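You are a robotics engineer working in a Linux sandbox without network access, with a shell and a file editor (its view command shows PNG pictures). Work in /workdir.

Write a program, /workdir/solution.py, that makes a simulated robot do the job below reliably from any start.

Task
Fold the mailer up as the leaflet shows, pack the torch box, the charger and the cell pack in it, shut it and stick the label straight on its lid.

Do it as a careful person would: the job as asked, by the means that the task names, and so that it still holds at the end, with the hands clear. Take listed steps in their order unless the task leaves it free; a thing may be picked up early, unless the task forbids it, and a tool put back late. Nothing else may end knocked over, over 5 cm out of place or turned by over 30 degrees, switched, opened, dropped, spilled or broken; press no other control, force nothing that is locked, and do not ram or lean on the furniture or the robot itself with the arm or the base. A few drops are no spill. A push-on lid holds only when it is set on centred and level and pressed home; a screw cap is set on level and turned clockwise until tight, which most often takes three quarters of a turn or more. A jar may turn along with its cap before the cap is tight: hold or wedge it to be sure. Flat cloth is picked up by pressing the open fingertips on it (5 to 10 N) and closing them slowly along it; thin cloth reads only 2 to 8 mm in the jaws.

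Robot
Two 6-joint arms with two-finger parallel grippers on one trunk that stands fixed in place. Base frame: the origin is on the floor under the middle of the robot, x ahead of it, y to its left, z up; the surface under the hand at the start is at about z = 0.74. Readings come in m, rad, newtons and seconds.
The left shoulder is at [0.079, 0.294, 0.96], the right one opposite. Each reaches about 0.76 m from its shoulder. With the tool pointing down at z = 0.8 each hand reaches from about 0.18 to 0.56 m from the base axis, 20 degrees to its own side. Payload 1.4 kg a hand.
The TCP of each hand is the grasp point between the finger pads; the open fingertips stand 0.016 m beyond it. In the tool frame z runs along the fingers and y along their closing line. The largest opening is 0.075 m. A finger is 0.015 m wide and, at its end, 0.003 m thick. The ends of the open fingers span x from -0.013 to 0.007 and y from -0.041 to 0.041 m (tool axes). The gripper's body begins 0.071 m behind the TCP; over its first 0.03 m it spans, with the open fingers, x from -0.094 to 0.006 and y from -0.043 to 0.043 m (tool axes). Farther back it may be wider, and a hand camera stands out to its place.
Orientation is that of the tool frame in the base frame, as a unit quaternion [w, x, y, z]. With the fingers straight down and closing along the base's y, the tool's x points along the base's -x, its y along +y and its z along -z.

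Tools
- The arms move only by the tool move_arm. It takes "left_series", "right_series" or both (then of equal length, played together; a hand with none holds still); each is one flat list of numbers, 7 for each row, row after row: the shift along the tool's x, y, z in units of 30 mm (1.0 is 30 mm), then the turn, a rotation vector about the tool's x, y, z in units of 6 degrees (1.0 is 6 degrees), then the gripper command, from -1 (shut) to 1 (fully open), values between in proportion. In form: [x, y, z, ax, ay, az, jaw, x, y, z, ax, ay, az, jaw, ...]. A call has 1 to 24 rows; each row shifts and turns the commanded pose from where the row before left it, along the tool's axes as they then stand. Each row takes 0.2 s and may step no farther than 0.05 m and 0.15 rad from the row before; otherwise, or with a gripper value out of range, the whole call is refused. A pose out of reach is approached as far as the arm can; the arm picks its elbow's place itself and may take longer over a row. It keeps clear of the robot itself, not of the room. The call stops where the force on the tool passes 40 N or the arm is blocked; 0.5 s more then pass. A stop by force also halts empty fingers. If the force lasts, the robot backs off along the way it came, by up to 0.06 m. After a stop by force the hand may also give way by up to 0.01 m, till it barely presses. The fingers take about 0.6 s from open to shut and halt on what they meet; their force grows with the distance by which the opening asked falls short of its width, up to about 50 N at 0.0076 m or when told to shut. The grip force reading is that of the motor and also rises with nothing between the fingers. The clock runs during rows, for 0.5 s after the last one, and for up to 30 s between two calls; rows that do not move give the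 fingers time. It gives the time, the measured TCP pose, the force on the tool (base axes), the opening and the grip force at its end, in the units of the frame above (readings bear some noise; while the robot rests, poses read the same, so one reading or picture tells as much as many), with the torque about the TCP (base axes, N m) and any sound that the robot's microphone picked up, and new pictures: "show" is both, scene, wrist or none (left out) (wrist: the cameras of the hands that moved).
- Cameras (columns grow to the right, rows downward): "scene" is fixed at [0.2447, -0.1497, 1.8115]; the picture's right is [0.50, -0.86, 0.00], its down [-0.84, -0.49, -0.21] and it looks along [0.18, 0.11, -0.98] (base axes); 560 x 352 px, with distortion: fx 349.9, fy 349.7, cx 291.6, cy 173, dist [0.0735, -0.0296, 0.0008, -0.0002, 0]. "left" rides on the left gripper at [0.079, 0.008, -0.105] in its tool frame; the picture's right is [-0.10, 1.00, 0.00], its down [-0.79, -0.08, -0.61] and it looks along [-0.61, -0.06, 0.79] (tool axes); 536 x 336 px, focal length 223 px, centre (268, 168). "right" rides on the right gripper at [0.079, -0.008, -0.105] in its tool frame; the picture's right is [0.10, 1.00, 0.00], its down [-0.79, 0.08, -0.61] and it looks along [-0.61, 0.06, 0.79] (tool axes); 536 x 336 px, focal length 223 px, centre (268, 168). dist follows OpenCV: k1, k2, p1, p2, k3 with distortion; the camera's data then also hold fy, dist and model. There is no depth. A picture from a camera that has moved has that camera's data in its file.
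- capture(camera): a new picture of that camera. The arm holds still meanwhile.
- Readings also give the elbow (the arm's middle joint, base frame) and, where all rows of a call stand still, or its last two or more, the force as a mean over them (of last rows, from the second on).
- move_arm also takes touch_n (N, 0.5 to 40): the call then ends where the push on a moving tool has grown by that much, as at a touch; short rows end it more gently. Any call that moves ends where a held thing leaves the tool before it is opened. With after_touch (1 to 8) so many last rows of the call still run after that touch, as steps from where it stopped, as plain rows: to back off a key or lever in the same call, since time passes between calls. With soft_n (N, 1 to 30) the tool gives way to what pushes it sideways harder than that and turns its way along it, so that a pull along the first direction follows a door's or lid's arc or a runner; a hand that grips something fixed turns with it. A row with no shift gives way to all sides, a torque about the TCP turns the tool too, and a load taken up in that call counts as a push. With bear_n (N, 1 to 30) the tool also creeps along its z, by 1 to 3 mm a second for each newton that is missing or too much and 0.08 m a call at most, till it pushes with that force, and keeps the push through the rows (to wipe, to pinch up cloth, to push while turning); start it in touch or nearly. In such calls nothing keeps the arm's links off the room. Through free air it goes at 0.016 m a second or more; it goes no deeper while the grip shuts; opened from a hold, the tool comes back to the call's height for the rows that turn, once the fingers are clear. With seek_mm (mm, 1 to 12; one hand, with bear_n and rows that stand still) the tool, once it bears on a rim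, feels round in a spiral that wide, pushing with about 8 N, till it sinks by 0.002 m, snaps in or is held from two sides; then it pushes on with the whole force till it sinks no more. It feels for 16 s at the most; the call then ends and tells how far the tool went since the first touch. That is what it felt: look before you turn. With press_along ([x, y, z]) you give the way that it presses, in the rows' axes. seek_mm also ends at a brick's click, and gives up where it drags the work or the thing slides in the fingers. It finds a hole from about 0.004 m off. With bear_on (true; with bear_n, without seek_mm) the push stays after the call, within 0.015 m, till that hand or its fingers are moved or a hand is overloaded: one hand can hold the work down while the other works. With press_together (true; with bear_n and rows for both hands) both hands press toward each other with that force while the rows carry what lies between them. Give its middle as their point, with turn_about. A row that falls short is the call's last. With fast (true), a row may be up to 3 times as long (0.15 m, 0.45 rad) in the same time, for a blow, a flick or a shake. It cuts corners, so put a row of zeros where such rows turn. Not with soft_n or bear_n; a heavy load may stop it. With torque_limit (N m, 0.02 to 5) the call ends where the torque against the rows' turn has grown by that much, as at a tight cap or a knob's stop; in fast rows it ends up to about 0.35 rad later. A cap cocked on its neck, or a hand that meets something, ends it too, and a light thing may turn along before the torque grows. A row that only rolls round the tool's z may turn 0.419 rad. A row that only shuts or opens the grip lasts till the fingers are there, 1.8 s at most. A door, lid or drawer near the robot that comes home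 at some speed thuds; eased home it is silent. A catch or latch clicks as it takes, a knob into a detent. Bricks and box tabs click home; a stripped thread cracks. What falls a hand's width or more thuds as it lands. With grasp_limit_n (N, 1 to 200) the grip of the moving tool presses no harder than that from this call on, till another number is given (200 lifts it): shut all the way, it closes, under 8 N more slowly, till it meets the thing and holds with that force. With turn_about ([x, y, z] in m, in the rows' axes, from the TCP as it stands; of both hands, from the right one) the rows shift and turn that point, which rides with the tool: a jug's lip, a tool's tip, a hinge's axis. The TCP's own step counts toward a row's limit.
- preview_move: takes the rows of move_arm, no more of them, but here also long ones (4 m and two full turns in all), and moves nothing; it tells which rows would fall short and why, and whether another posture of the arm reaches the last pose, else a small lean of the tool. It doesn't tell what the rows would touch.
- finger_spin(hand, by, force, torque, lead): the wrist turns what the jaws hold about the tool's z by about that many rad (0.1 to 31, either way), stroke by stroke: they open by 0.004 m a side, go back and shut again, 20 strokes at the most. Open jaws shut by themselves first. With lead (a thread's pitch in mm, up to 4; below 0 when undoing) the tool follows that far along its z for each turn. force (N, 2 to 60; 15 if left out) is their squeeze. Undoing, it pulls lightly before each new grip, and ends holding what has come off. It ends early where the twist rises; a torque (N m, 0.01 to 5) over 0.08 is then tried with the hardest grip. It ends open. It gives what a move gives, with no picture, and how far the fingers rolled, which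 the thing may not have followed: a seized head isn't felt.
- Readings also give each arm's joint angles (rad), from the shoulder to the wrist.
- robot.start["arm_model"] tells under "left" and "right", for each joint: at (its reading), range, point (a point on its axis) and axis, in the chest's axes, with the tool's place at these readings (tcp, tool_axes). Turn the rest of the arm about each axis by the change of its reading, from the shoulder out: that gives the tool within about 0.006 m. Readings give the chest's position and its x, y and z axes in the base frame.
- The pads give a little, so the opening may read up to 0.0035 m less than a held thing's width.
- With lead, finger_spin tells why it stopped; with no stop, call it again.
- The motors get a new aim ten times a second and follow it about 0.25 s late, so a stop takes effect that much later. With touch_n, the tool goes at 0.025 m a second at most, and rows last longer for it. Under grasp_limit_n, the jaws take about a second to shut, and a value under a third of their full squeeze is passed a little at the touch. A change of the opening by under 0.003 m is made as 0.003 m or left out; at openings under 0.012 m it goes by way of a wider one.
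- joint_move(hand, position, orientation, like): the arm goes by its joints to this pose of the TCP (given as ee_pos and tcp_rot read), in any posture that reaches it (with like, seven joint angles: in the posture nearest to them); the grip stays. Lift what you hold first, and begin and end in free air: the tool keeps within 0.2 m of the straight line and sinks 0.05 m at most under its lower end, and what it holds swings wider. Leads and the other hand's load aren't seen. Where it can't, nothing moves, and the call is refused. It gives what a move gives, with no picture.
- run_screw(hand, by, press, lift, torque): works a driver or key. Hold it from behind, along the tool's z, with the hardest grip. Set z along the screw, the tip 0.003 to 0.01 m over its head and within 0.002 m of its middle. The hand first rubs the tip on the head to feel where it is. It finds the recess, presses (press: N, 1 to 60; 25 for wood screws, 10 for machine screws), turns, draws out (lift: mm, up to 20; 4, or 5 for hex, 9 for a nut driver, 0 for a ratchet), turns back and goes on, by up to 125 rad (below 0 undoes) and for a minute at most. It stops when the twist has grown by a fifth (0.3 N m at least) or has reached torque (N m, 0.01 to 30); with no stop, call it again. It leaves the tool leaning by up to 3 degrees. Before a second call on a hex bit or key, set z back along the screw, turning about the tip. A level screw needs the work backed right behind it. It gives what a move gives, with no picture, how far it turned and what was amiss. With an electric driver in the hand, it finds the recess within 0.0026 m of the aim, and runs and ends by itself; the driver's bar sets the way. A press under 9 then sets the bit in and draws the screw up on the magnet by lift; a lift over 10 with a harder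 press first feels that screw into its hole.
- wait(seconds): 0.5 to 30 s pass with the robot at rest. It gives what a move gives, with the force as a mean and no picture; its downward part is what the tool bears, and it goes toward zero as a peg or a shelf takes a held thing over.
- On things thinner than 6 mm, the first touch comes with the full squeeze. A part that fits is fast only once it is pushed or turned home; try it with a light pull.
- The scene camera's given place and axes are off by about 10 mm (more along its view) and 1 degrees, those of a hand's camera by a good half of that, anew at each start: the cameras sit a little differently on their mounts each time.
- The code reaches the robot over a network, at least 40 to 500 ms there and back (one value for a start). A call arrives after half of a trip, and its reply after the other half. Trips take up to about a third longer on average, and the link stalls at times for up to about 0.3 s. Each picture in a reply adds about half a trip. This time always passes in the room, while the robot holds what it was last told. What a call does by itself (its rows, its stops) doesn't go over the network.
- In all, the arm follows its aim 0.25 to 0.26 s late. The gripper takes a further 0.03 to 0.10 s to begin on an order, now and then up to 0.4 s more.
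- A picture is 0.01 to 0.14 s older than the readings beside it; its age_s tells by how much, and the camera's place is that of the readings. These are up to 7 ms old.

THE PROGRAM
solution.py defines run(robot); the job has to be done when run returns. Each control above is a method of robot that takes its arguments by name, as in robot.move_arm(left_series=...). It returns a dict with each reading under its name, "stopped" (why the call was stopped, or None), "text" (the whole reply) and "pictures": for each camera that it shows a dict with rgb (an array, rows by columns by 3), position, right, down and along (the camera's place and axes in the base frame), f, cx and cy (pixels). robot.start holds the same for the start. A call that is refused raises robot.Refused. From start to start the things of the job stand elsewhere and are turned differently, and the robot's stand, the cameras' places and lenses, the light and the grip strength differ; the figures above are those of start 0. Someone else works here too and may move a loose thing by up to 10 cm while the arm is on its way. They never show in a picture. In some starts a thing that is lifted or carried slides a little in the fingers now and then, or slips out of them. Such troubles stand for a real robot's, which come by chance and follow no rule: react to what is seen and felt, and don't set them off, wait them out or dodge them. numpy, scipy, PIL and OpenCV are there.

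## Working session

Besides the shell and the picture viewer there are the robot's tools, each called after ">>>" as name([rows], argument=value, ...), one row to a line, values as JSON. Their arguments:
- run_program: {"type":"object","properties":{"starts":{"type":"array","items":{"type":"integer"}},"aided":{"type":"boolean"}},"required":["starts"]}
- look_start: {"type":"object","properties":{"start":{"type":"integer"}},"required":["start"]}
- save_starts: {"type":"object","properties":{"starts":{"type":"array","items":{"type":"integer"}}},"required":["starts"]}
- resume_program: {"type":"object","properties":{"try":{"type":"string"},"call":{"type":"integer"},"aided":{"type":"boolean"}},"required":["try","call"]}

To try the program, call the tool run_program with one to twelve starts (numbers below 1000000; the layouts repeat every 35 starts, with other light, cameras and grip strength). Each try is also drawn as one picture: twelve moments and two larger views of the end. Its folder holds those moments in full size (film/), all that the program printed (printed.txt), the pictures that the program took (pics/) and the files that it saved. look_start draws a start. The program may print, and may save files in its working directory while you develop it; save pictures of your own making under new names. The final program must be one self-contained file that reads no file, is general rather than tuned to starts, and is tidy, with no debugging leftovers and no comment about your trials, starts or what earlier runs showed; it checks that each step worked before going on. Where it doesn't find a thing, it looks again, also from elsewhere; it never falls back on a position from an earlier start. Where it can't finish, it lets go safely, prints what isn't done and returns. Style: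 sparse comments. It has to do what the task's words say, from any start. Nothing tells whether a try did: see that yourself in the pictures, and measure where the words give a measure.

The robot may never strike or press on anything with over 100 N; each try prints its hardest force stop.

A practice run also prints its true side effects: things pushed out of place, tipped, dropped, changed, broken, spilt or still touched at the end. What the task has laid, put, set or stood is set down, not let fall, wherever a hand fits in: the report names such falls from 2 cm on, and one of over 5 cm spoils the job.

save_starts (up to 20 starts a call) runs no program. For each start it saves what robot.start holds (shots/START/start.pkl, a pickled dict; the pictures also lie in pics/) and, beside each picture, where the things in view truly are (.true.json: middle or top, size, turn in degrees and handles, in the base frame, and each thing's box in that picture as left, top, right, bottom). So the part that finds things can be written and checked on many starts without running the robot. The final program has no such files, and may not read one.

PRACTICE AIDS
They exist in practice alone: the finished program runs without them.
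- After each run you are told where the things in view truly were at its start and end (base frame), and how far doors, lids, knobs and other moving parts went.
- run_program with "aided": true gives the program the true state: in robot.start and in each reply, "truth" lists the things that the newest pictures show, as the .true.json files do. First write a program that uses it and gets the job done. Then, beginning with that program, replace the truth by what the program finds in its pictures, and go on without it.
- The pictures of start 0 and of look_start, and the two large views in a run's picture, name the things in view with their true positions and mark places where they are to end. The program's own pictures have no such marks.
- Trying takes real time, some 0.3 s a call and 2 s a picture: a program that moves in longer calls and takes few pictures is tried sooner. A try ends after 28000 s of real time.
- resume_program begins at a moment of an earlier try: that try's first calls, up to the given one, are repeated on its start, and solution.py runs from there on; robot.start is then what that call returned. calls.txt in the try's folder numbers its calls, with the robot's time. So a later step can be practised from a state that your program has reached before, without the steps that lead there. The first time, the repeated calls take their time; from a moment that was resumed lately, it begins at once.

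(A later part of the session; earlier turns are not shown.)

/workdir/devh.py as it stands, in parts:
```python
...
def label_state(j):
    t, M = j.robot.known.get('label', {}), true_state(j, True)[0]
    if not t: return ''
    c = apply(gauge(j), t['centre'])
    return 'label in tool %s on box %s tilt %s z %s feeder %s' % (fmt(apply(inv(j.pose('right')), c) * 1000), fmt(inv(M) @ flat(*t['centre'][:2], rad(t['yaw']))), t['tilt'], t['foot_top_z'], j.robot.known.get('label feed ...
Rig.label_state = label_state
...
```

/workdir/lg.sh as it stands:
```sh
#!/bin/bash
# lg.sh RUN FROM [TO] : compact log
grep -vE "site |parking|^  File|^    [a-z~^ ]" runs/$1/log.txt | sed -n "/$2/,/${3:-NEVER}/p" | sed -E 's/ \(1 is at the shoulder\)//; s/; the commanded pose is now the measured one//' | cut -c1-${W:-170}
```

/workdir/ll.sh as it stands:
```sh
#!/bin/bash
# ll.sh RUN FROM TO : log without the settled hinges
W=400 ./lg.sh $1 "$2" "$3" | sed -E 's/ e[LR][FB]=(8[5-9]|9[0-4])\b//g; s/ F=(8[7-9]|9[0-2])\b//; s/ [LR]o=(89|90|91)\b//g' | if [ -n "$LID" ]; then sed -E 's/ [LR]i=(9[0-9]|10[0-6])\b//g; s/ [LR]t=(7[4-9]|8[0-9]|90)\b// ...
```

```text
truly, at the start (base frame, m): mailer middle [0.411, 0.075, 0.741], turned -109.0 degrees; torch box middle [0.438, 0.394, 0.753], turned 127.0 degrees; mailer inside top [0.415, 0.073, 0.743], turned -109.0 degrees; charger middle [0.57, 0.343, 0.751], turned 39.0 degrees; cell pack middle [0.391, -0.29, 0.752], turned 170.0 degrees; label middle [0.633, -0.29, 0.815], turned -75.0 degrees; mailer right front ear middle [0.285, -0.011, 0.741], turned to -0.0 degrees (shut 90.0, open 0.0); mailer right wall top middle [0.358, -0.081, 0.741], turned to 0.0 degrees (shut 90.0, open 0.0); mailer right inner wall middle [0.346, -0.114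, 0.741], turned to 0.0 degrees (shut 90.0, open 0.0); mailer right outer wall middle [0.369, -0.048, 0.741], turned to 0.0 degrees (shut 90.0, open 0.0); mailer front wall middle [0.324, 0.105, 0.741], turned to 0.0 degrees (shut 90.0, open 0.0); mailer left front ear middle [0.364, 0.22, 0.741], turned to -0.0 degrees (shut 90.0, open 0.0); mailer right back ear middle [0.458, -0.071, 0.741], turned to 0.0 degrees (shut 90.0, open 0.0); mailer left outer wall middle [0.453, 0.198, 0.741], turned to 0.0 degrees (shut 90.0, open 0.0); mailer left wall top middle [0.465, 0.231, 0.741], turned to 0.0 degrees (shut 90.0, open 0.0); mailer left inner wall middle [0.476, 0.263, 0.741], turned to 0.0 degrees (shut 90.0, open 0.0)
truly, at the end (base frame, m): mailer middle [0.427, 0.021, 0.741], turned -87.0 degrees; label middle [0.427, 0.016, 0.804], turned -87.0 degrees; mailer left wall top middle [0.422, 0.117, 0.805], turned to 88.4 degrees (shut 90.0, open 0.0); mailer left outer wall middle [0.422, 0.12, 0.773], turned to 89.6 degrees (shut 90.0, open 0.0); mailer left inner wall middle [0.422, 0.113, 0.774], turned to 91.0 degrees (shut 90.0, open 0.0); mailer left lid wing middle [0.423, 0.107, 0.779], turned to 93.9 degrees (shut 90.0, open 0.0); mailer right wall top middle [0.431, -0.074, 0.805], turned to 87.3 degrees (shut 90.0, open 0.0); black lead middle [0.424, 0.595, 0.743]; mailer right outer wall middle [0.431, -0.077, 0.773], turned to 89.6 degrees (shut 90.0, open 0.0); mailer right lid wing middle [0.431, -0.064, 0.779], turned to 94.4 degrees (shut 90.0, open 0.0); black plug middle [0.536, 0.567, 0.746], turned -90.0 degrees; label feeder middle [0.668, -0.281, 0.777], turned -76.0 degrees; mailer lid middle [0.427, 0.022, 0.802], turned to 91.2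 degrees (shut 90.0, open 0.0); mailer front wall middle [0.365, 0.019, 0.773], turned to 89.3 degrees (shut 90.0, open 0.0); mailer tuck flap middle [0.368, 0.019, 0.772], turned to 88.4 degrees (shut 90.0, open 0.0); black plug middle [0.536, 0.623, 0.746], turned -90.0 degrees
truly, parts that move: mailer right front ear turns from 90 (shut) to 0 (open) degrees: -0 at the start, -0 to 169.1 on the way, 89.6 at the end; mailer right wall top turns from 90 (shut) to 0 (open) degrees: 0 at the start, 0 to 99.3 on the way, 87.3 at the end; mailer right inner wall turns from 90 (shut) to 0 (open) degrees: 0 at the start, 0 to 110.1 on the way, 92 at the end; mailer right outer wall turns from 90 (shut) to 0 (open) degrees: 0 at the start, 0 to 90.4 on the way, 89.6 at the end; mailer front wall turns from 90 (shut) to 0 (open) degrees: 0 at the start, 0 to 124.1 on the way, 89.3 at the end; mailer left front ear turns from 90 (shut) to 0 (open) degrees: -0 at the start, -0 to 169.7 on the way, 89.6 at the end; mailer right back ear turns from 90 (shut) to 0 (open) degrees: 0 at the start, -3 to 172 on the way, 89.6 at the end; mailer left outer wall turns from 90 (shut) to 0 (open) degrees: 0 at the start, 0 to 90.4 on the way, 89.6 at the end

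start 22: the program ran to its end; ended at 1203 s after 637 calls; force stops 0; side effects: none; picture: runs/114_start22/film.png
truly, at the start (base frame, m): mailer middle [0.443, 0.151, 0.741], turned -86.0 degrees; torch box middle [0.313, 0.396, 0.753], turned 9.0 degrees; mailer inside top [0.447, 0.151, 0.743], turned -86.0 degrees; charger middle [0.406, 0.528, 0.751], turned 101.0 degrees; cell pack middle [0.351, -0.099, 0.752], turned -84.0 degrees; label middle [0.591, -0.223, 0.815], turned -88.0 degrees; mailer left front ear middle [0.344, 0.267, 0.741], turned to -0.0 degrees (shut 90.0, open 0.0); mailer left wall top middle [0.433, 0.315, 0.741], turned to 0.0 degrees (shut 90.0, open 0.0); mailer left outer wall middle [0.435, 0.281, 0.741], turned to 0.0 degrees (shut 90.0, open 0.0); mailer left inner wall middle [0.431, 0.35, 0.741], turned to 0.0 degrees (shut 90.0, open 0.0); mailer left back ear middle [0.527, 0.279, 0.741], turned to 0.0 degrees (shut 90.0, open 0.0); mailer front wall middle [0.35, 0.145, 0.741], turned to 0.0 degrees (shut 90.0, open 0.0); mailer back wall middle [0.536, 0.157, 0.741], turned to -0.0 degrees (shut 90.0, open 0.0); mailer left lid wing middle [0.621, 0.272, 0.741], turned to 0.0 degrees (shut 90.0, open 0.0); mailer right front ear middle [0.359, 0.023, 0.741], turned to -0.0 degrees (shut 90.0, open 0.0); mailer lid middle [0.627, 0.162, 0.741], turned to -0.0 degrees (shut 90.0, open 0.0)
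truly, at the end (base frame, m): label middle [0.593, -0.222, 0.815], turned -90.0 degrees; mailer left wall top middle [0.417, 0.104, 0.805], turned to 89.4 degrees (shut 90.0, open 0.0); mailer left outer wall middle [0.417, 0.107, 0.773], turned to 89.6 degrees (shut 90.0, open 0.0); mailer left inner wall middle [0.417, 0.1, 0.774], turned to 90.0 degrees (shut 90.0, open 0.0); mailer left lid wing middle [0.417, 0.094, 0.779], turned to 93.5 degrees (shut 90.0, open 0.0); mailer right wall top middle [0.416, -0.086, 0.805], turned to 88.3 degrees (shut 90.0, open 0.0); mailer right outer wall middle [0.416, -0.09, 0.773], turned to 89.6 degrees (shut 90.0, open 0.0); mailer right inner wall middle [0.416, -0.083, 0.774], turned to 91.1 degrees (shut 90.0, open 0.0); mailer right lid wing middle [0.416, -0.076, 0.779], turned to 94.2 degrees (shut 90.0, open 0.0); mailer lid middle [0.417, 0.009, 0.802], turned to 91.0 degrees (shut 90.0, open 0.0); mailer front wall middle [0.355, 0.009, 0.773], turned to 89.3 degrees (shut 90.0, open 0.0); mailer tuck flap middle [0.358, 0.009, 0.772], turned to 88.5 degrees (shut 90.0, open 0.0); label feeder middle [0.627, -0.222, 0.777], turned -88.0 degrees; black lead middle [0.374, 0.695, 0.743]; black plug middle [0.486, 0.667, 0.746], turned -90.0 degrees; mailer back wall middle [0.478, 0.008, 0.773], turned to 91.0 degrees (shut 90.0, open 0.0)
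truly, parts that move: mailer left front ear turns from 90 (shut) to 0 (open) degrees: -0 at the start, -0 to 172 on the way, 89.5 at the end; mailer left wall top turns from 90 (shut) to 0 (open) degrees: 0 at the start, 0 to 99.2 on the way, 89.4 at the end; mailer left outer wall turns from 90 (shut) to 0 (open) degrees: 0 at the start, 0 to 90.4 on the way, 89.6 at the end; mailer left inner wall turns from 90 (shut) to 0 (open) degrees: 0 at the start, 0 to 109.6 on the way, 90 at the end; mailer left back ear turns from 90 (shut) to 0 (open) degrees: 0 at the start, -2.2 to 172 on the way, 89.6 at the end; mailer front wall turns from 90 (shut) to 0 (open) degrees: 0 at the start, 0 to 125.1 on the way, 89.3 at the end; mailer back wall turns from 90 (shut) to 0 (open) degrees: -0 at the start, -0 to 136 on the way, 91 at the end; mailer left lid wing turns from 90 (shut) to 0 (open) degrees: 0 at the start, -2.5 to 172 on the way, 93.5 at the end
Stopped: could not stick the label on. Not done: stick the label straight on

start 23: the program ran to its end; ended at 1055 s after 606 calls; force stops 0; side effects: none; picture: runs/114_start23/film.png
truly, at the start (base frame, m): mailer middle [0.4, 0.0, 0.741], turned -78.0 degrees; torch box middle [0.366, 0.321, 0.753], turned 62.0 degrees; mailer inside top [0.404, 0.0, 0.743], turned -78.0 degrees; charger middle [0.657, 0.221, 0.751], turned 20.0 degrees; cell pack middle [0.41, -0.389, 0.752], turned 132.0 degrees; label middle [0.56, -0.304, 0.815], turned -121.0 degrees; mailer right front ear middle [0.335, -0.139, 0.741], turned to -0.0 degrees (shut 90.0, open 0.0); mailer left front ear middle [0.286, 0.101, 0.741], turned to -0.0 degrees (shut 90.0, open 0.0); mailer left outer wall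 middle [0.374, 0.127, 0.741], turned to 0.0 degrees (shut 90.0, open 0.0); mailer left wall top middle [0.367, 0.161, 0.741], turned to 0.0 degrees (shut 90.0, open 0.0); mailer front wall middle [0.309, -0.019, 0.741], turned to 0.0 degrees (shut 90.0, open 0.0); mailer left inner wall middle [0.36, 0.195, 0.741], turned to 0.0 degrees (shut 90.0, open 0.0); mailer right outer wall middle [0.426, -0.128, 0.741], turned to 0.0 degrees (shut 90.0, open 0.0); mailer right wall top middle [0.433, -0.162, 0.741], turned to 0.0 degrees (shut 90.0, open 0.0); mailer left back ear middle [0.465, 0.138, 0.741], turned to 0.0 degrees (shut 90.0, open 0.0); mailer right inner wall middle [0.44, -0.196, 0.741], turned to 0.0 degrees (shut 90.0, open 0.0)
truly, at the end (base frame, m): label middle [0.399, 0.02, 0.804], turned -90.0 degrees; black lead middle [0.424, 0.495, 0.743]; mailer left wall top middle [0.402, 0.121, 0.805], turned to 82.7 degrees (shut 90.0, open 0.0); mailer left outer wall middle [0.402, 0.124, 0.773], turned to 89.6 degrees (shut 90.0, open 0.0); mailer left inner wall middle [0.402, 0.117, 0.774], turned to 96.6 degrees (shut 90.0, open 0.0); mailer left lid wing middle [0.402, 0.111, 0.779], turned to 93.8 degrees (shut 90.0, open 0.0); black plug middle [0.536, 0.467, 0.746], turned -90.0 degrees; label feeder middle [0.59, -0.322, 0.777], turned -121.0 degrees; mailer right wall top middle [0.397, -0.069, 0.805], turned to 88.0 degrees (shut 90.0, open 0.0); black plug middle [0.536, 0.523, 0.746], turned -90.0 degrees; mailer right outer wall middle [0.397, -0.073, 0.773], turned to 89.6 degrees (shut 90.0, open 0.0); mailer right inner wall middle [0.397, -0.066, 0.774], turned to 91.3 degrees (shut 90.0, open 0.0); mailer right lid wing middle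 [0.397, -0.06, 0.779], turned to 93.8 degrees (shut 90.0, open 0.0); mailer lid middle [0.4, 0.026, 0.802], turned to 91.1 degrees (shut 90.0, open 0.0); mailer front wall middle [0.337, 0.027, 0.773], turned to 89.3 degrees (shut 90.0, open 0.0); green plug middle [0.536, 0.582, 0.746], turned -90.0 degrees
truly, parts that move: mailer right front ear turns from 90 (shut) to 0 (open) degrees: -0 at the start, -0 to 172 on the way, 89.5 at the end; mailer left front ear turns from 90 (shut) to 0 (open) degrees: -0 at the start, -0 to 169.9 on the way, 89.6 at the end; mailer left outer wall turns from 90 (shut) to 0 (open) degrees: 0 at the start, 0 to 90.4 on the way, 89.6 at the end; mailer left wall top turns from 90 (shut) to 0 (open) degrees: 0 at the start, 0 to 83.7 on the way, 82.7 at the end; mailer front wall turns from 90 (shut) to 0 (open) degrees: 0 at the start, 0 to 125.3 on the way, 89.3 at the end; mailer left inner wall turns from 90 (shut) to 0 (open) degrees: 0 at the start, 0 to 120.8 on the way, 96.6 at the end; mailer right outer wall turns from 90 (shut) to 0 (open) degrees: 0 at the start, 0 to 90.4 on the way, 89.6 at the end; mailer right wall top turns from 90 (shut) to 0 (open) degrees: 0 at the start, 0 to 99.5 on the way, 88 at the end

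start 24: the program ran to its end; ended at 1066 s after 611 calls; force stops 0; side effects: none; picture: runs/114_start24/film.png
truly, at the start (base frame, m): mailer middle [0.369, -0.032, 0.741], turned -81.0 degrees; torch box middle [0.56, 0.34, 0.753], turned -120.0 degrees; mailer inside top [0.373, -0.031, 0.743], turned -81.0 degrees; charger middle [0.346, 0.305, 0.751], turned 153.0 degrees; cell pack middle [0.392, -0.453, 0.752], turned 84.0 degrees; label middle [0.541, -0.419, 0.815], turned -82.0 degrees; mailer left outer wall middle [0.349, 0.097, 0.741], turned to 0.0 degrees (shut 90.0, open 0.0); mailer left wall top middle [0.343, 0.131, 0.741], turned to 0.0 degrees (shut 90.0, open 0.0); mailer right wall top middle [0.396, -0.194, 0.741], turned to 0.0 degrees (shut 90.0, open 0.0); mailer right front ear middle [0.298, -0.167, 0.741], turned to -0.0 degrees (shut 90.0, open 0.0); mailer right outer wall middle [0.39, -0.16, 0.741], turned to 0.0 degrees (shut 90.0, open 0.0); mailer left inner wall middle [0.337, 0.165, 0.741], turned to 0.0 degrees (shut 90.0, open 0.0); mailer left front ear middle [0.259, 0.074, 0.741], turned to -0.0 degrees (shut 90.0, open 0.0); mailer right inner wall middle [0.401, -0.228, 0.741], turned to 0.0 degrees (shut 90.0, open 0.0); mailer left back ear middle [0.44, 0.104, 0.741], turned to 0.0 degrees (shut 90.0, open 0.0); mailer right back ear middle [0.479, -0.138, 0.741], turned to 0.0 degrees (shut 90.0, open 0.0)
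truly, at the end (base frame, m): label middle [0.375, 0.03, 0.804], turned -96.0 degrees; black lead middle [0.374, 0.495, 0.743]; mailer left wall top middle [0.39, 0.127, 0.805], turned to 87.8 degrees (shut 90.0, open 0.0); black plug middle [0.486, 0.467, 0.746], turned -90.0 degrees; mailer left outer wall middle [0.391, 0.13, 0.773], turned to 89.6 degrees (shut 90.0, open 0.0); mailer left inner wall middle [0.39, 0.123, 0.774], turned to 91.5 degrees (shut 90.0, open 0.0); mailer left lid wing middle [0.389, 0.117, 0.779], turned to 94.0 degrees (shut 90.0, open 0.0); black plug middle [0.485, 0.523, 0.747], turned -92.0 degrees; label feeder middle [0.576, -0.413, 0.777], turned -82.0 degrees; mailer right wall top middle [0.355, -0.06, 0.805], turned to 87.5 degrees (shut 90.0, open 0.0); mailer right outer wall middle [0.354, -0.064, 0.773], turned to 89.6 degrees (shut 90.0, open 0.0); green plug middle [0.486, 0.582, 0.746], turned -90.0 degrees; mailer right lid wing middle [0.357, -0.051, 0.779], turned to 93.9 degrees (shut 90.0, open 0.0); mailer front wall middle [0.312, 0.045, 0.773], turned to 89.2 degrees (shut 90.0, open 0.0); mailer tuck flap middle [0.315, 0.044, 0.772], turned to 88.5 degrees (shut 90.0, open 0.0); mailer lid middle [0.373, 0.033, 0.802], turned to 91.1 degrees (shut 90.0, open 0.0)
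truly, parts that move: mailer left outer wall turns from 90 (shut) to 0 (open) degrees: 0 at the start, 0 to 90.4 on the way, 89.6 at the end; mailer left wall top turns from 90 (shut) to 0 (open) degrees: 0 at the start, 0 to 91.2 on the way, 87.8 at the end; mailer right wall top turns from 90 (shut) to 0 (open) degrees: 0 at the start, 0 to 99.4 on the way, 87.5 at the end; mailer right front ear turns from 90 (shut) to 0 (open) degrees: -0 at the start, -0 to 169.5 on the way, 89.5 at the end; mailer right outer wall turns from 90 (shut) to 0 (open) degrees: 0 at the start, 0 to 90.4 on the way, 89.6 at the end; mailer left inner wall turns from 90 (shut) to 0 (open) degrees: 0 at the start, 0 to 109.8 on the way, 91.5 at the end; mailer left front ear turns from 90 (shut) to 0 (open) degrees: -0 at the start, -0 to 171 on the way, 89.5 at the end; mailer right inner wall turns from 90 (shut) to 0 (open) degrees: 0 at the start, 0 to 110 on the way, 91.9 at the end

start 26: the program ran to its end; ended at 1083 s after 627 calls; force stops 0; side effects: none; picture: runs/114_start26/film.png
truly, at the start (base frame, m): mailer middle [0.377, 0.129, 0.741], turned -98.0 degrees; torch box middle [0.485, 0.444, 0.753], turned 34.0 degrees; mailer inside top [0.381, 0.128, 0.743], turned -98.0 degrees; charger middle [0.56, 0.304, 0.751], turned 133.0 degrees; cell pack middle [0.507, -0.459, 0.752], turned 107.0 degrees; label middle [0.482, -0.297, 0.815], turned -98.0 degrees; mailer front wall middle [0.285, 0.141, 0.741], turned to 0.0 degrees (shut 90.0, open 0.0); mailer left outer wall middle [0.394, 0.258, 0.741], turned to 0.0 degrees (shut 90.0, open 0.0); mailer left front ear middle [0.303, 0.262, 0.741], turned to -0.0 degrees (shut 90.0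, open 0.0); mailer left wall top middle [0.399, 0.292, 0.741], turned to 0.0 degrees (shut 90.0, open 0.0); mailer back wall middle [0.47, 0.116, 0.741], turned to -0.0 degrees (shut 90.0, open 0.0); mailer left back ear middle [0.484, 0.238, 0.741], turned to 0.0 degrees (shut 90.0, open 0.0); mailer left inner wall middle [0.404, 0.326, 0.741], turned to 0.0 degrees (shut 90.0, open 0.0); mailer right front ear middle [0.27, 0.019, 0.741], turned to -0.0 degrees (shut 90.0, open 0.0); mailer right outer wall middle [0.36, 0.0, 0.741], turned to 0.0 degrees (shut 90.0, open 0.0); mailer right back ear middle [0.452, -0.005, 0.741], turned to 0.0 degrees (shut 90.0, open 0.0)
truly, at the end (base frame, m): label middle [0.424, 0.026, 0.804], turned -87.0 degrees; label feeder middle [0.517, -0.302, 0.777], turned -98.0 degrees; mailer left wall top middle [0.419, 0.123, 0.805], turned to 88.3 degrees (shut 90.0, open 0.0); black lead middle [0.374, 0.595, 0.743]; mailer left outer wall middle [0.419, 0.126, 0.773], turned to 89.6 degrees (shut 90.0, open 0.0); mailer right wall top middle [0.424, -0.068, 0.805], turned to 88.8 degrees (shut 90.0, open 0.0); mailer left inner wall middle [0.419, 0.119, 0.774], turned to 91.0 degrees (shut 90.0, open 0.0); mailer left lid wing middle [0.419, 0.113, 0.779], turned to 94.2 degrees (shut 90.0, open 0.0); mailer right outer wall middle [0.424, -0.071, 0.773], turned to 89.6 degrees (shut 90.0, open 0.0); black plug middle [0.486, 0.567, 0.746], turned -90.0 degrees; mailer right inner wall middle [0.424, -0.064, 0.774], turned to 90.6 degrees (shut 90.0, open 0.0); mailer right lid wing middle [0.424, -0.057, 0.779], turned to 94.5 degrees (shut 90.0, open 0.0); black plug middle [0.486, 0.623, 0.746], turned -90.0 degrees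; mailer front wall middle [0.359, 0.026, 0.773], turned to 89.2 degrees (shut 90.0, open 0.0); mailer lid middle [0.422, 0.028, 0.802], turned to 91.1 degrees (shut 90.0, open 0.0); green plug middle [0.486, 0.682, 0.746], turned -90.0 degrees
truly, parts that move: mailer front wall turns from 90 (shut) to 0 (open) degrees: 0 at the start, 0 to 124.5 on the way, 89.2 at the end; mailer left outer wall turns from 90 (shut) to 0 (open) degrees: 0 at the start, 0 to 90.4 on the way, 89.6 at the end; mailer left front ear turns from 90 (shut) to 0 (open) degrees: -0 at the start, -0 to 172 on the way, 89.5 at the end; mailer left wall top turns from 90 (shut) to 0 (open) degrees: 0 at the start, 0 to 99.4 on the way, 88.3 at the end; mailer back wall turns from 90 (shut) to 0 (open) degrees: -0 at the start, -0 to 135.9 on the way, 91.2 at the end; mailer left back ear turns from 90 (shut) to 0 (open) degrees: 0 at the start, -2.1 to 172 on the way, 89.5 at the end; mailer left inner wall turns from 90 (shut) to 0 (open) degrees: 0 at the start, 0 to 108.1 on the way, 91 at the end; mailer right front ear turns from 90 (shut) to 0 (open) degrees: -0 at the start, -0 to 168.8 on the way, 89.5 at the end

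start 28: the program ran to its end; ended at 1233 s after 654 calls; force stops 0; side effects: none; picture: runs/114_start28/film.png
truly, at the start (base frame, m): mailer middle [0.341, 0.147, 0.741], turned -66.0 degrees; torch box middle [0.294, 0.414, 0.753], turned 56.0 degrees; mailer inside top [0.344, 0.149, 0.743], turned -66.0 degrees; charger middle [0.465, 0.434, 0.751], turned 147.0 degrees; cell pack middle [0.371, -0.276, 0.752], turned 17.0 degrees; label middle [0.483, -0.224, 0.815], turned -73.0 degrees; mailer left outer wall middle [0.287, 0.266, 0.741], turned to 0.0 degrees (shut 90.0, open 0.0); mailer left back ear middle [0.374, 0.296, 0.741], turned to 0.0 degrees (shut 90.0, open 0.0); mailer left wall top middle [0.273, 0.297, 0.741], turned to 0.0 degrees (shut 90.0, open 0.0); mailer left inner wall middle [0.259, 0.329, 0.741], turned to 0.0 degrees (shut 90.0, open 0.0); mailer left front ear middle [0.207, 0.221, 0.741], turned to -0.0 degrees (shut 90.0, open 0.0); mailer left lid wing middle [0.464, 0.324, 0.741], turned to 0.0 degrees (shut 90.0, open 0.0); mailer back wall middle [0.426, 0.185, 0.741], turned to -0.0 degrees (shut 90.0, open 0.0); label feeder middle [0.517, -0.214, 0.777], turned -73.0 degrees; mailer front wall middle [0.256, 0.109, 0.741], turned to 0.0 degrees (shut 90.0, open 0.0); mailer lid middle [0.509, 0.223, 0.741], turned to -0.0 degrees (shut 90.0, open 0.0)
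truly, at the end (base frame, m): label middle [0.39, 0.043, 0.805], turned -98.0 degrees; mailer left wall top middle [0.396, 0.14, 0.805], turned to 87.1 degrees (shut 90.0, open 0.0); mailer left outer wall middle [0.396, 0.143, 0.773], turned to 89.6 degrees (shut 90.0, open 0.0); mailer left inner wall middle [0.395, 0.136, 0.774], turned to 92.2 degrees (shut 90.0, open 0.0); label feeder middle [0.517, -0.214, 0.777], turned -74.0 degrees; mailer left lid wing middle [0.395, 0.13, 0.779], turned to 94.0 degrees (shut 90.0, open 0.0); black plug middle [0.386, 0.617, 0.746], turned -90.0 degrees; mailer right wall top middle [0.368, -0.049, 0.805], turned to 88.4 degrees (shut 90.0, open 0.0); mailer front wall middle [0.321, 0.055, 0.773], turned to 89.2 degrees (shut 90.0, open 0.0); mailer tuck flap middle [0.324, 0.054, 0.772], turned to 88.5 degrees (shut 90.0, open 0.0); mailer lid middle [0.382, 0.045, 0.802], turned to 91.1 degrees (shut 90.0, open 0.0); mailer right outer wall middle [0.367, -0.052, 0.773], turned to 89.6 degrees (shut 90.0, open 0.0); black lead middle [0.274, 0.645, 0.743]; mailer right lid wing middle [0.369, -0.039, 0.779], turned to 94.4 degrees (shut 90.0, open 0.0); black plug middle [0.386, 0.673, 0.746], turned -90.0 degrees; mailer back wall middle [0.442, 0.036, 0.773], turned to 91.1 degrees (shut 90.0, open 0.0)
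truly, parts that move: mailer left outer wall turns from 90 (shut) to 0 (open) degrees: 0 at the start, 0 to 90.4 on the way, 89.6 at the end; mailer left back ear turns from 90 (shut) to 0 (open) degrees: 0 at the start, -2.1 to 172 on the way, 89.6 at the end; mailer left wall top turns from 90 (shut) to 0 (open) degrees: 0 at the start, 0 to 98.4 on the way, 87.1 at the end; mailer left inner wall turns from 90 (shut) to 0 (open) degrees: 0 at the start, 0 to 109.8 on the way, 92.2 at the end; mailer left front ear turns from 90 (shut) to 0 (open) degrees: -0 at the start, -0 to 170.4 on the way, 89.5 at the end; mailer left lid wing turns from 90 (shut) to 0 (open) degrees: 0 at the start, -2.3 to 172 on the way, 94 at the end; mailer back wall turns from 90 (shut) to 0 (open) degrees: -0 at the start, -0 to 135.9 on the way, 91.1 at the end; mailer front wall turns from 90 (shut) to 0 (open) degrees: 0 at the start, 0 to 125.5 on the way, 89.2 at the end

start 32: the program ran to its end; ended at 1289 s after 786 calls; force stops 1, the hardest at 40 N; side effects: none; picture: runs/114_start32/film.png
truly, at the start (base frame, m): mailer middle [0.53, 0.175, 0.741], turned 121.0 degrees; torch box middle [0.393, 0.468, 0.753], turned -72.0 degrees; mailer inside top [0.526, 0.173, 0.743], turned 121.0 degrees; charger middle [0.498, 0.554, 0.751], turned 100.0 degrees; cell pack middle [0.414, -0.22, 0.752], turned -4.0 degrees; label middle [0.556, -0.176, 0.815], turned -56.0 degrees; mailer right back ear middle [0.389, 0.234, 0.741], turned to 0.0 degrees (shut 90.0, open 0.0); mailer right lid wing middle [0.314, 0.176, 0.741], turned to 0.0 degrees (shut 90.0, open 0.0); mailer right inner wall middle [0.429, 0.347, 0.741], turned to 0.0 degrees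 (shut 90.0, open 0.0); mailer right wall top middle [0.446, 0.317, 0.741], turned to 0.0 degrees (shut 90.0, open 0.0); mailer right outer wall middle [0.464, 0.287, 0.741], turned to 0.0 degrees (shut 90.0, open 0.0); mailer back wall middle [0.449, 0.128, 0.741], turned to -0.0 degrees (shut 90.0, open 0.0); mailer lid middle [0.371, 0.081, 0.741], turned to -0.0 degrees (shut 90.0, open 0.0); mailer right front ear middle [0.546, 0.327, 0.741], turned to -0.0 degrees (shut 90.0, open 0.0); mailer tuck flap middle [0.295, 0.037, 0.741], turned to -0.0 degrees (shut 90.0, open 0.0); mailer front wall middle [0.61, 0.222, 0.741], turned to 0.0 degrees (shut 90.0, open 0.0)
truly, at the end (base frame, m): label middle [0.407, 0.016, 0.804], turned -91.0 degrees; mailer left wall top middle [0.404, 0.117, 0.805], turned to 87.3 degrees (shut 90.0, open 0.0); mailer left outer wall middle [0.404, 0.12, 0.773], turned to 89.6 degrees (shut 90.0, open 0.0); mailer right wall top middle [0.405, -0.073, 0.805], turned to 88.1 degrees (shut 90.0, open 0.0); mailer left lid wing middle [0.405, 0.107, 0.779], turned to 93.8 degrees (shut 90.0, open 0.0); mailer right outer wall middle [0.405, -0.077, 0.773], turned to 89.6 degrees (shut 90.0, open 0.0); mailer right inner wall middle [0.405, -0.07, 0.774], turned to 91.3 degrees (shut 90.0, open 0.0); mailer right lid wing middle [0.406, -0.064, 0.779], turned to 94.1 degrees (shut 90.0, open 0.0); label feeder middle [0.586, -0.155, 0.777], turned -56.0 degrees; mailer front wall middle [0.343, 0.021, 0.773], turned to 89.3 degrees (shut 90.0, open 0.0); mailer lid middle [0.405, 0.022, 0.802], turned to 91.1 degrees (shut 90.0, open 0.0); mailer tuck flap middle [0.346, 0.021, 0.772], turned to 88.5 degrees (shut 90.0, open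 0.0); black lead middle [0.374, 0.695, 0.743]; black plug middle [0.486, 0.667, 0.746], turned -90.0 degrees; mailer back wall middle [0.466, 0.022, 0.773], turned to 91.1 degrees (shut 90.0, open 0.0)
truly, parts that move: mailer right back ear turns from 90 (shut) to 0 (open) degrees: 0 at the start, -2.8 to 172 on the way, 89.6 at the end; mailer right lid wing turns from 90 (shut) to 0 (open) degrees: 0 at the start, -0.7 to 172 on the way, 94.1 at the end; mailer right inner wall turns from 90 (shut) to 0 (open) degrees: 0 at the start, 0 to 109.7 on the way, 91.3 at the end; mailer right wall top turns from 90 (shut) to 0 (open) degrees: 0 at the start, 0 to 99.2 on the way, 88.1 at the end; mailer right outer wall turns from 90 (shut) to 0 (open) degrees: 0 at the start, 0 to 90.4 on the way, 89.6 at the end; mailer back wall turns from 90 (shut) to 0 (open) degrees: -0 at the start, -0 to 136.1 on the way, 91.1 at the end; mailer lid turns from 90 (shut) to 0 (open) degrees: -0 at the start, -22.4 to 91.3 on the way, 91.1 at the end; mailer right front ear turns from 90 (shut) to 0 (open) degrees: -0 at the start, -0 to 171.1 on the way, 89.5 at the end

start 33: the program ran to its end; ended at 1207 s after 751 calls; force stops 0; side effects: none; picture: runs/114_start33/film.png
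truly, at the start (base frame, m): mailer middle [0.47, 0.081, 0.741], turned 48.0 degrees; torch box middle [0.384, 0.396, 0.753], turned -162.0 degrees; mailer inside top [0.467, 0.083, 0.743], turned 48.0 degrees; charger middle [0.507, 0.382, 0.751], turned -53.0 degrees; cell pack middle [0.46, -0.192, 0.752], turned 169.0 degrees; label middle [0.619, -0.222, 0.815], turned -68.0 degrees; mailer lid middle [0.333, 0.204, 0.741], turned to -0.0 degrees (shut 90.0, open 0.0); mailer back wall middle [0.401, 0.143, 0.741], turned to -0.0 degrees (shut 90.0, open 0.0); mailer tuck flap middle [0.268, 0.262, 0.741], turned to -0.0 degrees (shut 90.0, open 0.0); mailer right lid wing middle [0.406, 0.287, 0.741], turned to 0.0 degrees (shut 90.0, open 0.0); mailer left lid wing middle [0.259, 0.122, 0.741], turned to 0.0 degrees (shut 90.0, open 0.0); mailer right back ear middle [0.484, 0.233, 0.741], turned to 0.0 degrees (shut 90.0, open 0.0); mailer left back ear middle [0.32, 0.051, 0.741], turned to 0.0 degrees (shut 90.0, open 0.0); mailer right outer wall middle [0.557, 0.177, 0.741], turned to 0.0 degrees (shut 90.0, open 0.0); mailer left outer wall middle [0.384, -0.016, 0.741], turned to 0.0 degrees (shut 90.0, open 0.0); mailer right wall top middle [0.58, 0.203, 0.741], turned to 0.0 degrees (shut 90.0, open 0.0)
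truly, at the end (base frame, m): label middle [0.418, 0.018, 0.804], turned -93.0 degrees; mailer left wall top middle [0.423, 0.118, 0.805], turned to 88.9 degrees (shut 90.0, open 0.0); mailer left outer wall middle [0.423, 0.122, 0.773], turned to 89.6 degrees (shut 90.0, open 0.0); mailer left inner wall middle [0.423, 0.115, 0.774], turned to 90.5 degrees (shut 90.0, open 0.0); mailer left lid wing middle [0.423, 0.108, 0.779], turned to 94.5 degrees (shut 90.0, open 0.0); black lead middle [0.424, 0.595, 0.743]; mailer right wall top middle [0.413, -0.072, 0.805], turned to 88.1 degrees (shut 90.0, open 0.0); mailer right outer wall middle [0.413, -0.075, 0.773], turned to 89.6 degrees (shut 90.0, open 0.0); mailer right inner wall middle [0.413, -0.068, 0.774], turned to 91.2 degrees (shut 90.0, open 0.0); mailer right lid wing middle [0.414, -0.062, 0.779], turned to 93.6 degrees (shut 90.0, open 0.0); black plug middle [0.536, 0.567, 0.746], turned -90.0 degrees; mailer front wall middle [0.356, 0.026, 0.773], turned to 89.5 degrees (shut 90.0, open 0.0); mailer lid middle [0.419, 0.023, 0.802], turned to 91.3 degrees (shut 90.0, open 0.0); black plug middle [0.536, 0.623, 0.746], turned -90.0 degrees; label feeder middle [0.652, -0.209, 0.777], turned -68.0 degrees; mailer back wall middle [0.479, 0.02, 0.773], turned to 90.9 degrees (shut 90.0, open 0.0)
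truly, parts that move: mailer lid turns from 90 (shut) to 0 (open) degrees: -0 at the start, -22.5 to 91.4 on the way, 91.3 at the end; mailer back wall turns from 90 (shut) to 0 (open) degrees: -0 at the start, -0 to 136.3 on the way, 90.9 at the end; mailer tuck flap turns from 90 (shut) to 0 (open) degrees: -0 at the start, -1.4 to 121.8 on the way, 88.3 at the end; mailer right lid wing turns from 90 (shut) to 0 (open) degrees: 0 at the start, -0.8 to 172 on the way, 93.6 at the end; mailer left lid wing turns from 90 (shut) to 0 (open) degrees: 0 at the start, -2.6 to 172 on the way, 94.5 at the end; mailer right back ear turns from 90 (shut) to 0 (open) degrees: 0 at the start, -1.2 to 172 on the way, 89.6 at the end; mailer left back ear turns from 90 (shut) to 0 (open) degrees: 0 at the start, -2.7 to 172 on the way, 89.5 at the end; mailer right outer wall turns from 90 (shut) to 0 (open) degrees: 0 at the start, 0 to 90.4 on the way, 89.6 at the end

start 34: the program ran to its end; ended at 455 s after 251 calls; force stops 1, the hardest at 40 N; side effects: none; picture: runs/114_start34/film.png
truly, at the start (base frame, m): mailer middle [0.403, 0.088, 0.741], turned -77.0 degrees; torch box middle [0.482, 0.35, 0.753], turned 175.0 degrees; mailer inside top [0.407, 0.089, 0.743], turned -77.0 degrees; charger middle [0.337, 0.41, 0.751], turned 134.0 degrees; cell pack middle [0.34, -0.14, 0.752], turned -23.0 degrees; label middle [0.517, -0.201, 0.815], turned -118.0 degrees; mailer right front ear middle [0.341, -0.052, 0.741], turned to -0.0 degrees (shut 90.0, open 0.0); mailer front wall middle [0.313, 0.067, 0.741], turned to 0.0 degrees (shut 90.0, open 0.0); mailer right outer wall middle [0.432, -0.039, 0.741], turned to 0.0 degrees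 (shut 90.0, open 0.0); mailer right wall top middle [0.44, -0.073, 0.741], turned to 0.0 degrees (shut 90.0, open 0.0); mailer left wall top middle [0.366, 0.249, 0.741], turned to 0.0 degrees (shut 90.0, open 0.0); mailer left inner wall middle [0.358, 0.282, 0.741], turned to 0.0 degrees (shut 90.0, open 0.0); mailer right inner wall middle [0.448, -0.106, 0.741], turned to 0.0 degrees (shut 90.0, open 0.0); mailer left front ear middle [0.286, 0.187, 0.741], turned to -0.0 degrees (shut 90.0, open 0.0); mailer left outer wall middle [0.374, 0.215, 0.741], turned to 0.0 degrees (shut 90.0, open 0.0); mailer left back ear middle [0.465, 0.228, 0.741], turned to 0.0 degrees (shut 90.0, open 0.0)
truly, at the end (base frame, m): mailer middle [0.278, -0.03, 0.741], turned -39.0 degrees; torch box middle [0.52, 0.465, 0.753], turned 110.0 degrees; mailer inside top [0.281, -0.027, 0.743], turned -39.0 degrees; cell pack middle [0.347, -0.27, 0.752], turned -84.0 degrees; label middle [0.517, -0.201, 0.815], turned -118.0 degrees; mailer left lid wing middle [0.292, 0.161, 0.82], turned to 12.5 degrees (shut 90.0, open 0.0); mailer tuck flap middle [0.423, 0.148, 0.869], turned to -0.0 degrees (shut 90.0, open 0.0); mailer right front ear middle [0.315, -0.178, 0.742], turned to 0.6 degrees (shut 90.0, open 0.0); mailer lid middle [0.379, 0.094, 0.816], turned to 0.7 degrees (shut 90.0, open 0.0); mailer right inner wall middle [0.433, -0.156, 0.742], turned to 0.0 degrees (shut 90.0, open 0.0); mailer right wall top middle [0.406, -0.134, 0.742], turned to 0.1 degrees (shut 90.0, open 0.0); label feeder middle [0.549, -0.218, 0.777], turned -118.0 degrees; mailer left back ear middle [0.236, 0.111, 0.763], turned to 9.3 degrees (shut 90.0, open 0.0); mailer right outer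 wall middle [0.379, -0.112, 0.742], turned to 0.1 degrees (shut 90.0, open 0.0); mailer front wall middle [0.22, -0.102, 0.742], turned to 0.5 degrees (shut 90.0, open 0.0); mailer back wall middle [0.333, 0.037, 0.76], turned to 36.7 degrees (shut 90.0, open 0.0)
truly, parts that move: mailer right front ear turns from 90 (shut) to 0 (open) degrees: -0 at the start, -0 to 0.8 on the way, 0.6 at the end; mailer front wall turns from 90 (shut) to 0 (open) degrees: 0 at the start, 0 to 0.8 on the way, 0.5 at the end; mailer right outer wall turns from 90 (shut) to 0 (open) degrees: 0 at the start, 0 to 0.5 on the way, 0.1 at the end; mailer right wall top turns from 90 (shut) to 0 (open) degrees: 0 at the start, 0 to 0.1 on the way, 0.1 at the end; mailer left wall top turns from 90 (shut) to 0 (open) degrees: 0 at the start, 0 to 0 on the way, 0 at the end; mailer left inner wall turns from 90 (shut) to 0 (open) degrees: 0 at the start, 0 to 0 on the way, -0 at the end; mailer right inner wall turns from 90 (shut) to 0 (open) degrees: 0 at the start, 0 to 0 on the way, 0 at the end; mailer left front ear turns from 90 (shut) to 0 (open) degrees: -0 at the start, -0 to -0 on the way, 0 at the end
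Stopped: the left arm cannot get through. Not done: fold up the mailer; pack the three items; shut the lid; stick the label straight on
```

```bash
cd /workdir; grep "site " runs/114_start34/log.txt | cut -c1-100; C=170 ./ll.sh 114_start34 "== parked" | grep -vE " lag | caged |^   look.*dM -?[01] -?[01] " | tail -50
```

```text
#67 site flat (375 80 -89) 0.0003991 0.0337 0 1 | = (403 88 -77)
#67 site left ears (359 43 -87) 0.001065 0.02211 0 1 | = (403 88 -77)
#67 site right ears (378 220 -87) 0.01177 0.02203 0 1 | = (403 88 -77)
#67 site left side (414 58 -100) 0.002279 0.02204 0 1 | = (403 88 -77)
#67 site right side (469 135 -110) 0.005757 0.02212 3.979e-07 1 | = (403 88 -77)
#67 site packing (411 49 -90) 0.0006811 0.0326 0 0.033 | = (403 88 -77)
== parked #137 t=270 real=523 cpu=36
#137 stroke 1 0.025 (375 80 -89) | = (403 88 -77)
#155 slid (375 80 -89) (388 78 -84) | = (394 77 -84)
#155 stroke 1 0.025 (375 80 -89) | = (394 77 -84)
#172 slid (375 80 -89) (382 83 -86) | = (388 81 -86)
   look #178 q0.88 dM -2 -1 0.0
#181 pin r tip 23 23 -2 F 1 0 19 w0.0 | = (389 82 -86)
#188 ear l -1.268 tip -141 81 47 F -0 5 -1 w70.2 | eLB=20 (389 82 -86)
#193 grip l 1.293 tip -110 93 14 F -3 6 -0 w4.9 | eLB=43 (389 82 -86)
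#196 swung | B=20 eLB=24 (389 82 -86)
#198 flat l tip -138 78 6 F -0 0 1 w0.0 | B=16 (389 82 -86)
   look #203 q0.90 dM -2 -1 -0.0
#203 raised | B=16 eLB=9 (389 82 -86)
#213 pin r tip 52 -44 -1 F -0 0 20 w0.0 | = (391 83 -86)
#214 in l tip -91 199 2 F -3 6 -4 w0.0 | B=20 eLB=9 wL=2 (394 80 -91)
   ! #215 stopped in row 14 (right hand): the force on the tool passed its limit at 40 N (the readings are from after the stop)
#216 135 l tip -70 101 107 F -0 -0 -0 w0.0 | B=40 eLB=9 wL=12 (308 24 -65)
#221 back | B=37 eLB=9 wL=12 (308 24 -65)
   ! #230 right hand : row 5 (row 5: the arm would meet the robot's body; short by 0.004 m and 0.0 rad)
   ! #231 right hand : row 1 (row 1: the arm would meet the robot's body; short by 0.004 m and 0.0 rad)
   ! #232 right hand : row 1 (row 1: the arm would meet the robot's body; short by 0.004 m and 0.0 rad)
   ! #233 right hand : row 1 (row 1: the arm would meet the robot's body; short by 0.009 m and 0.035 rad)
#233 pin r tip 47 -18 4 F 1 -1 3 w0.0 | B=36 eLB=9 wL=12 (311 26 -65)
#234 in l tip -78 198 27 F -2 1 2 w0.0 | B=36 eLB=9 wL=13 (313 19 -68)
   ! #235 left hand : row 20 (row 20: the arm can't take that pose from this posture; short by 0.011 m and 0.017 rad)
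   ! #236 left hand : row 1 (row 1: the arm can't take that pose from this posture; short by 0.01 m and 0.017 rad)
#236 135 l tip -61 -7 87 F 0 1 1 w0.0 | B=77 lid=3 eLB=9 wL=13 (273 -25 -36)
#241 back | B=37 eLB=9 wL=12 (278 -30 -39)
   ! #242 left hand : row 11 (row 11: the arm would meet the robot's body; short by 0.009 m and 0.017 rad)
   ! #243 left hand : row 1 (row 1: the arm would meet the robot's body; short by 0.009 m and 0.017 rad)
#243 ROUTE l 0.005891 tip -167 209 168 F -1 4 -0 w0.0 | = (278 -30 -39)
   ! #244 left hand : row 1 (row 1: the arm would meet the robot's body; short by 0.011 m and 0.017 rad)
   ! #245 left hand : row 1 (row 1: the arm would meet the robot's body; short by 0.01 m and 0.017 rad)
#245 ROUTE l 0.005895 tip -167 209 168 F 0 0 0 w0.0 | = (278 -30 -39)
   ! #246 left hand : row 1 (row 1: the arm would meet the robot's body; short by 0.01 m and 0.017 rad)
   ! #247 left hand : row 1 (row 1: the arm would meet the robot's body; short by 0.01 m and 0.017 rad)
Traceback (most recent call last):
<run_path>.Stuck: the left arm cannot get through
```

```bash
cd /workdir && LID=1 C=200 ./ll.sh 114_start22 "== shut" | sed -E 's/ lid=91 tuck=8[89]//; s/ w[LR]=9[0-9]//g; s/label in tool/lit/; s/feeder \[.*\] \|/|/' | head -50
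```

```text
== shut #508 t=907 real=2833 cpu=98
#508 DRILL nudge | = 
   look #515 q0.73 wR-4
   look #526 q0.87 wR-4
#526 nudged (406 35 -90) (361 55 -99) (364 52 -97) {'left': (90, 15, -32), 'right': (90, 15, -32)} | 
#526 found feeder (612 -206 -88) off -13 -3 0 | = 
   look #526 q0.88 wR-4
   look #533 q0.78 wR-4
   look #544 q0.80 wR-4
#544 nudged (363 53 -97) (420 10 -90) (418 12 -90) {'left': (90, 15, -32), 'right': (90, 15, -32)} | = 
#544 label (-1, 20) 35 80 0.02838 | = 
#547 hover feeder (621 -214 -86) off -4 6 2 | = 
#550 under [-31.3 -21.6 4.1] [-30 -21.1 1.11] lit [51.7 -10.8 22.5] on box (252 189 3) tilt 0 z [0.814, 0.816] | = 
#553 gripped 0 lit [47.1 -14.7 12] on box (252 190 3) tilt 0 z [0.814, 0.847] | = 
#554 peel 0.014 0.005584 [0.7 0.6 0.4] lit [46.5 -13.7 11.5] on box (252 190 3) tilt 0 z [0.815, 0.847] | = 
#555 peel 0.02 0.007706 [0 0.5 -0.3] lit [46.5 -12.9 13.3] on box (252 190 2) tilt 0 z [0.815, 0.848] | = 
#556 peel 0.025 0.01585 [-4.7 -1.5 0.5] lit [48.8 -11.5 15.6] on box (253 190 2) tilt 14 z [0.815, 0.856] | = 
#558 peel 0.03 0.01936 [0.4 0.5 -0.8] lit [49.1 -11.9 18.4] on box (253 190 2) tilt 21 z [0.815, 0.858] | = 
#563 found feeder (614 -207 -88) off -12 -3 1 | = 
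   look #563 q0.80 wR-4
#563 label (-1, 20) 35 80 0.02838 | = 
#566 hover feeder (622 -214 -87) off -5 6 1 | = 
#570 under [-30.5 -23.7 -1.95] [-30 -21.1 1.11] lit [49.6 -16.9 20.6] on box (252 190 2) tilt 0 z [0.815, 0.816] | = 
#573 gripped 0 lit [43.3 -14.7 8.26] on box (252 190 2) tilt 0 z [0.815, 0.847] | = 
#574 peel 0.014 0.007244 [1 -0.4 0] lit [43.8 -13.1 9.94] on box (252 190 2) tilt 0 z [0.815, 0.847] | = 
#575 peel 0.02 0.00947 [0.5 0.6 0.4] lit [44.4 -12.3 10.4] on box (252 190 2) tilt 4 z [0.815, 0.849] | = 
#576 peel 0.025 0.01086 [-2.9 -0.6 -0.3] lit [44.2 -11.1 10.9] on box (252 190 2) tilt 0 z [0.815, 0.849] | = 
#578 peel 0.03 0.01582 [-0.5 -0.2 0.5] lit [44.7 -12.1 16.3] on box (252 190 2) tilt 3 z [0.815, 0.851] | = 
#583 found feeder (616 -208 -88) off -11 -0 1 | = 
   look #583 q0.80 wR-4
#583 label (-1, 30) 35 80 0.02728 | = 
#585 hover feeder (622 -213 -88) off -6 5 1 | = 
#587 under [-32.7 -22.9 0.0638] [-30 -21.1 1.11] lit [49.8 -14.3 10.1] on box (252 190 2) tilt 0 z [0.815, 0.816] | = 
#590 gripped 0 lit [44.4 -14.3 2.39] on box (252 190 2) tilt 0 z [0.815, 0.847] | = 
#591 peel 0.014 0.008829 [-1.8 -0.8 -0.1] lit [44 -12.8 4.44] on box (252 190 2) tilt 1 z [0.815, 0.847] | = 
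#592 peel 0.02 0.01231 [-0.4 -0.5 -0.2] lit [43.4 -12 7.51] on box (252 190 2) tilt 0 z [0.815, 0.85] | = 
#593 peel 0.025 0.01164 [-2.9 -0.2 -0.6] lit [44.7 -10.7 6.38] on box (252 190 2) tilt 0 z [0.815, 0.848] | = 
#595 peel 0.03 0.02048 [-4 -1.5 -0.7] lit [47.5 -12.1 11.7] on box (252 191 2) tilt 13 z [0.815, 0.854] | = 
#600 found feeder (614 -207 -89) off -12 -2 0 | = 
   look #600 q0.79 wR-4
#600 label (-1, 20) 35 80 0.02838 | = 
#603 hover feeder (623 -213 -88) off -6 6 0 | = 
#607 under [-30.6 -20.3 6.78] [-30 -21.1 1.11] lit [50.9 -7.69 22.6] on box (252 190 2) tilt 0 z [0.815, 0.816] | = 
#610 gripped 0 lit [46.1 -14.3 15.4] on box (252 191 2) tilt 0 z [0.815, 0.847] | = 
#611 peel 0.014 0.004334 [1.1 0.7 1.1] lit [46.5 -13.3 16.8] on box (252 191 1) tilt 0 z [0.815, 0.847] | = 
#612 peel 0.02 0.006724 [7.2 0.8 -0.9] lit [48.6 -11.7 17.9] on box (252 191 1) tilt 0 z [0.815, 0.847] | = 
#613 peel 0.025 0.009929 [1.7 0.9 -1.5] lit [47 -11.9 21.3] on box (252 191 1) tilt 0 z [0.815, 0.848] | = 
#614 peel 0.03 0.02267 [2.2 0 0.4] lit [60.2 5.38 44.3] on box (252 191 1) tilt 0 z [0.815, 0.817] | = 
#619 found feeder (616 -208 -88) off -12 -2 2 | = 
   look #619 q0.80 wR-4
```

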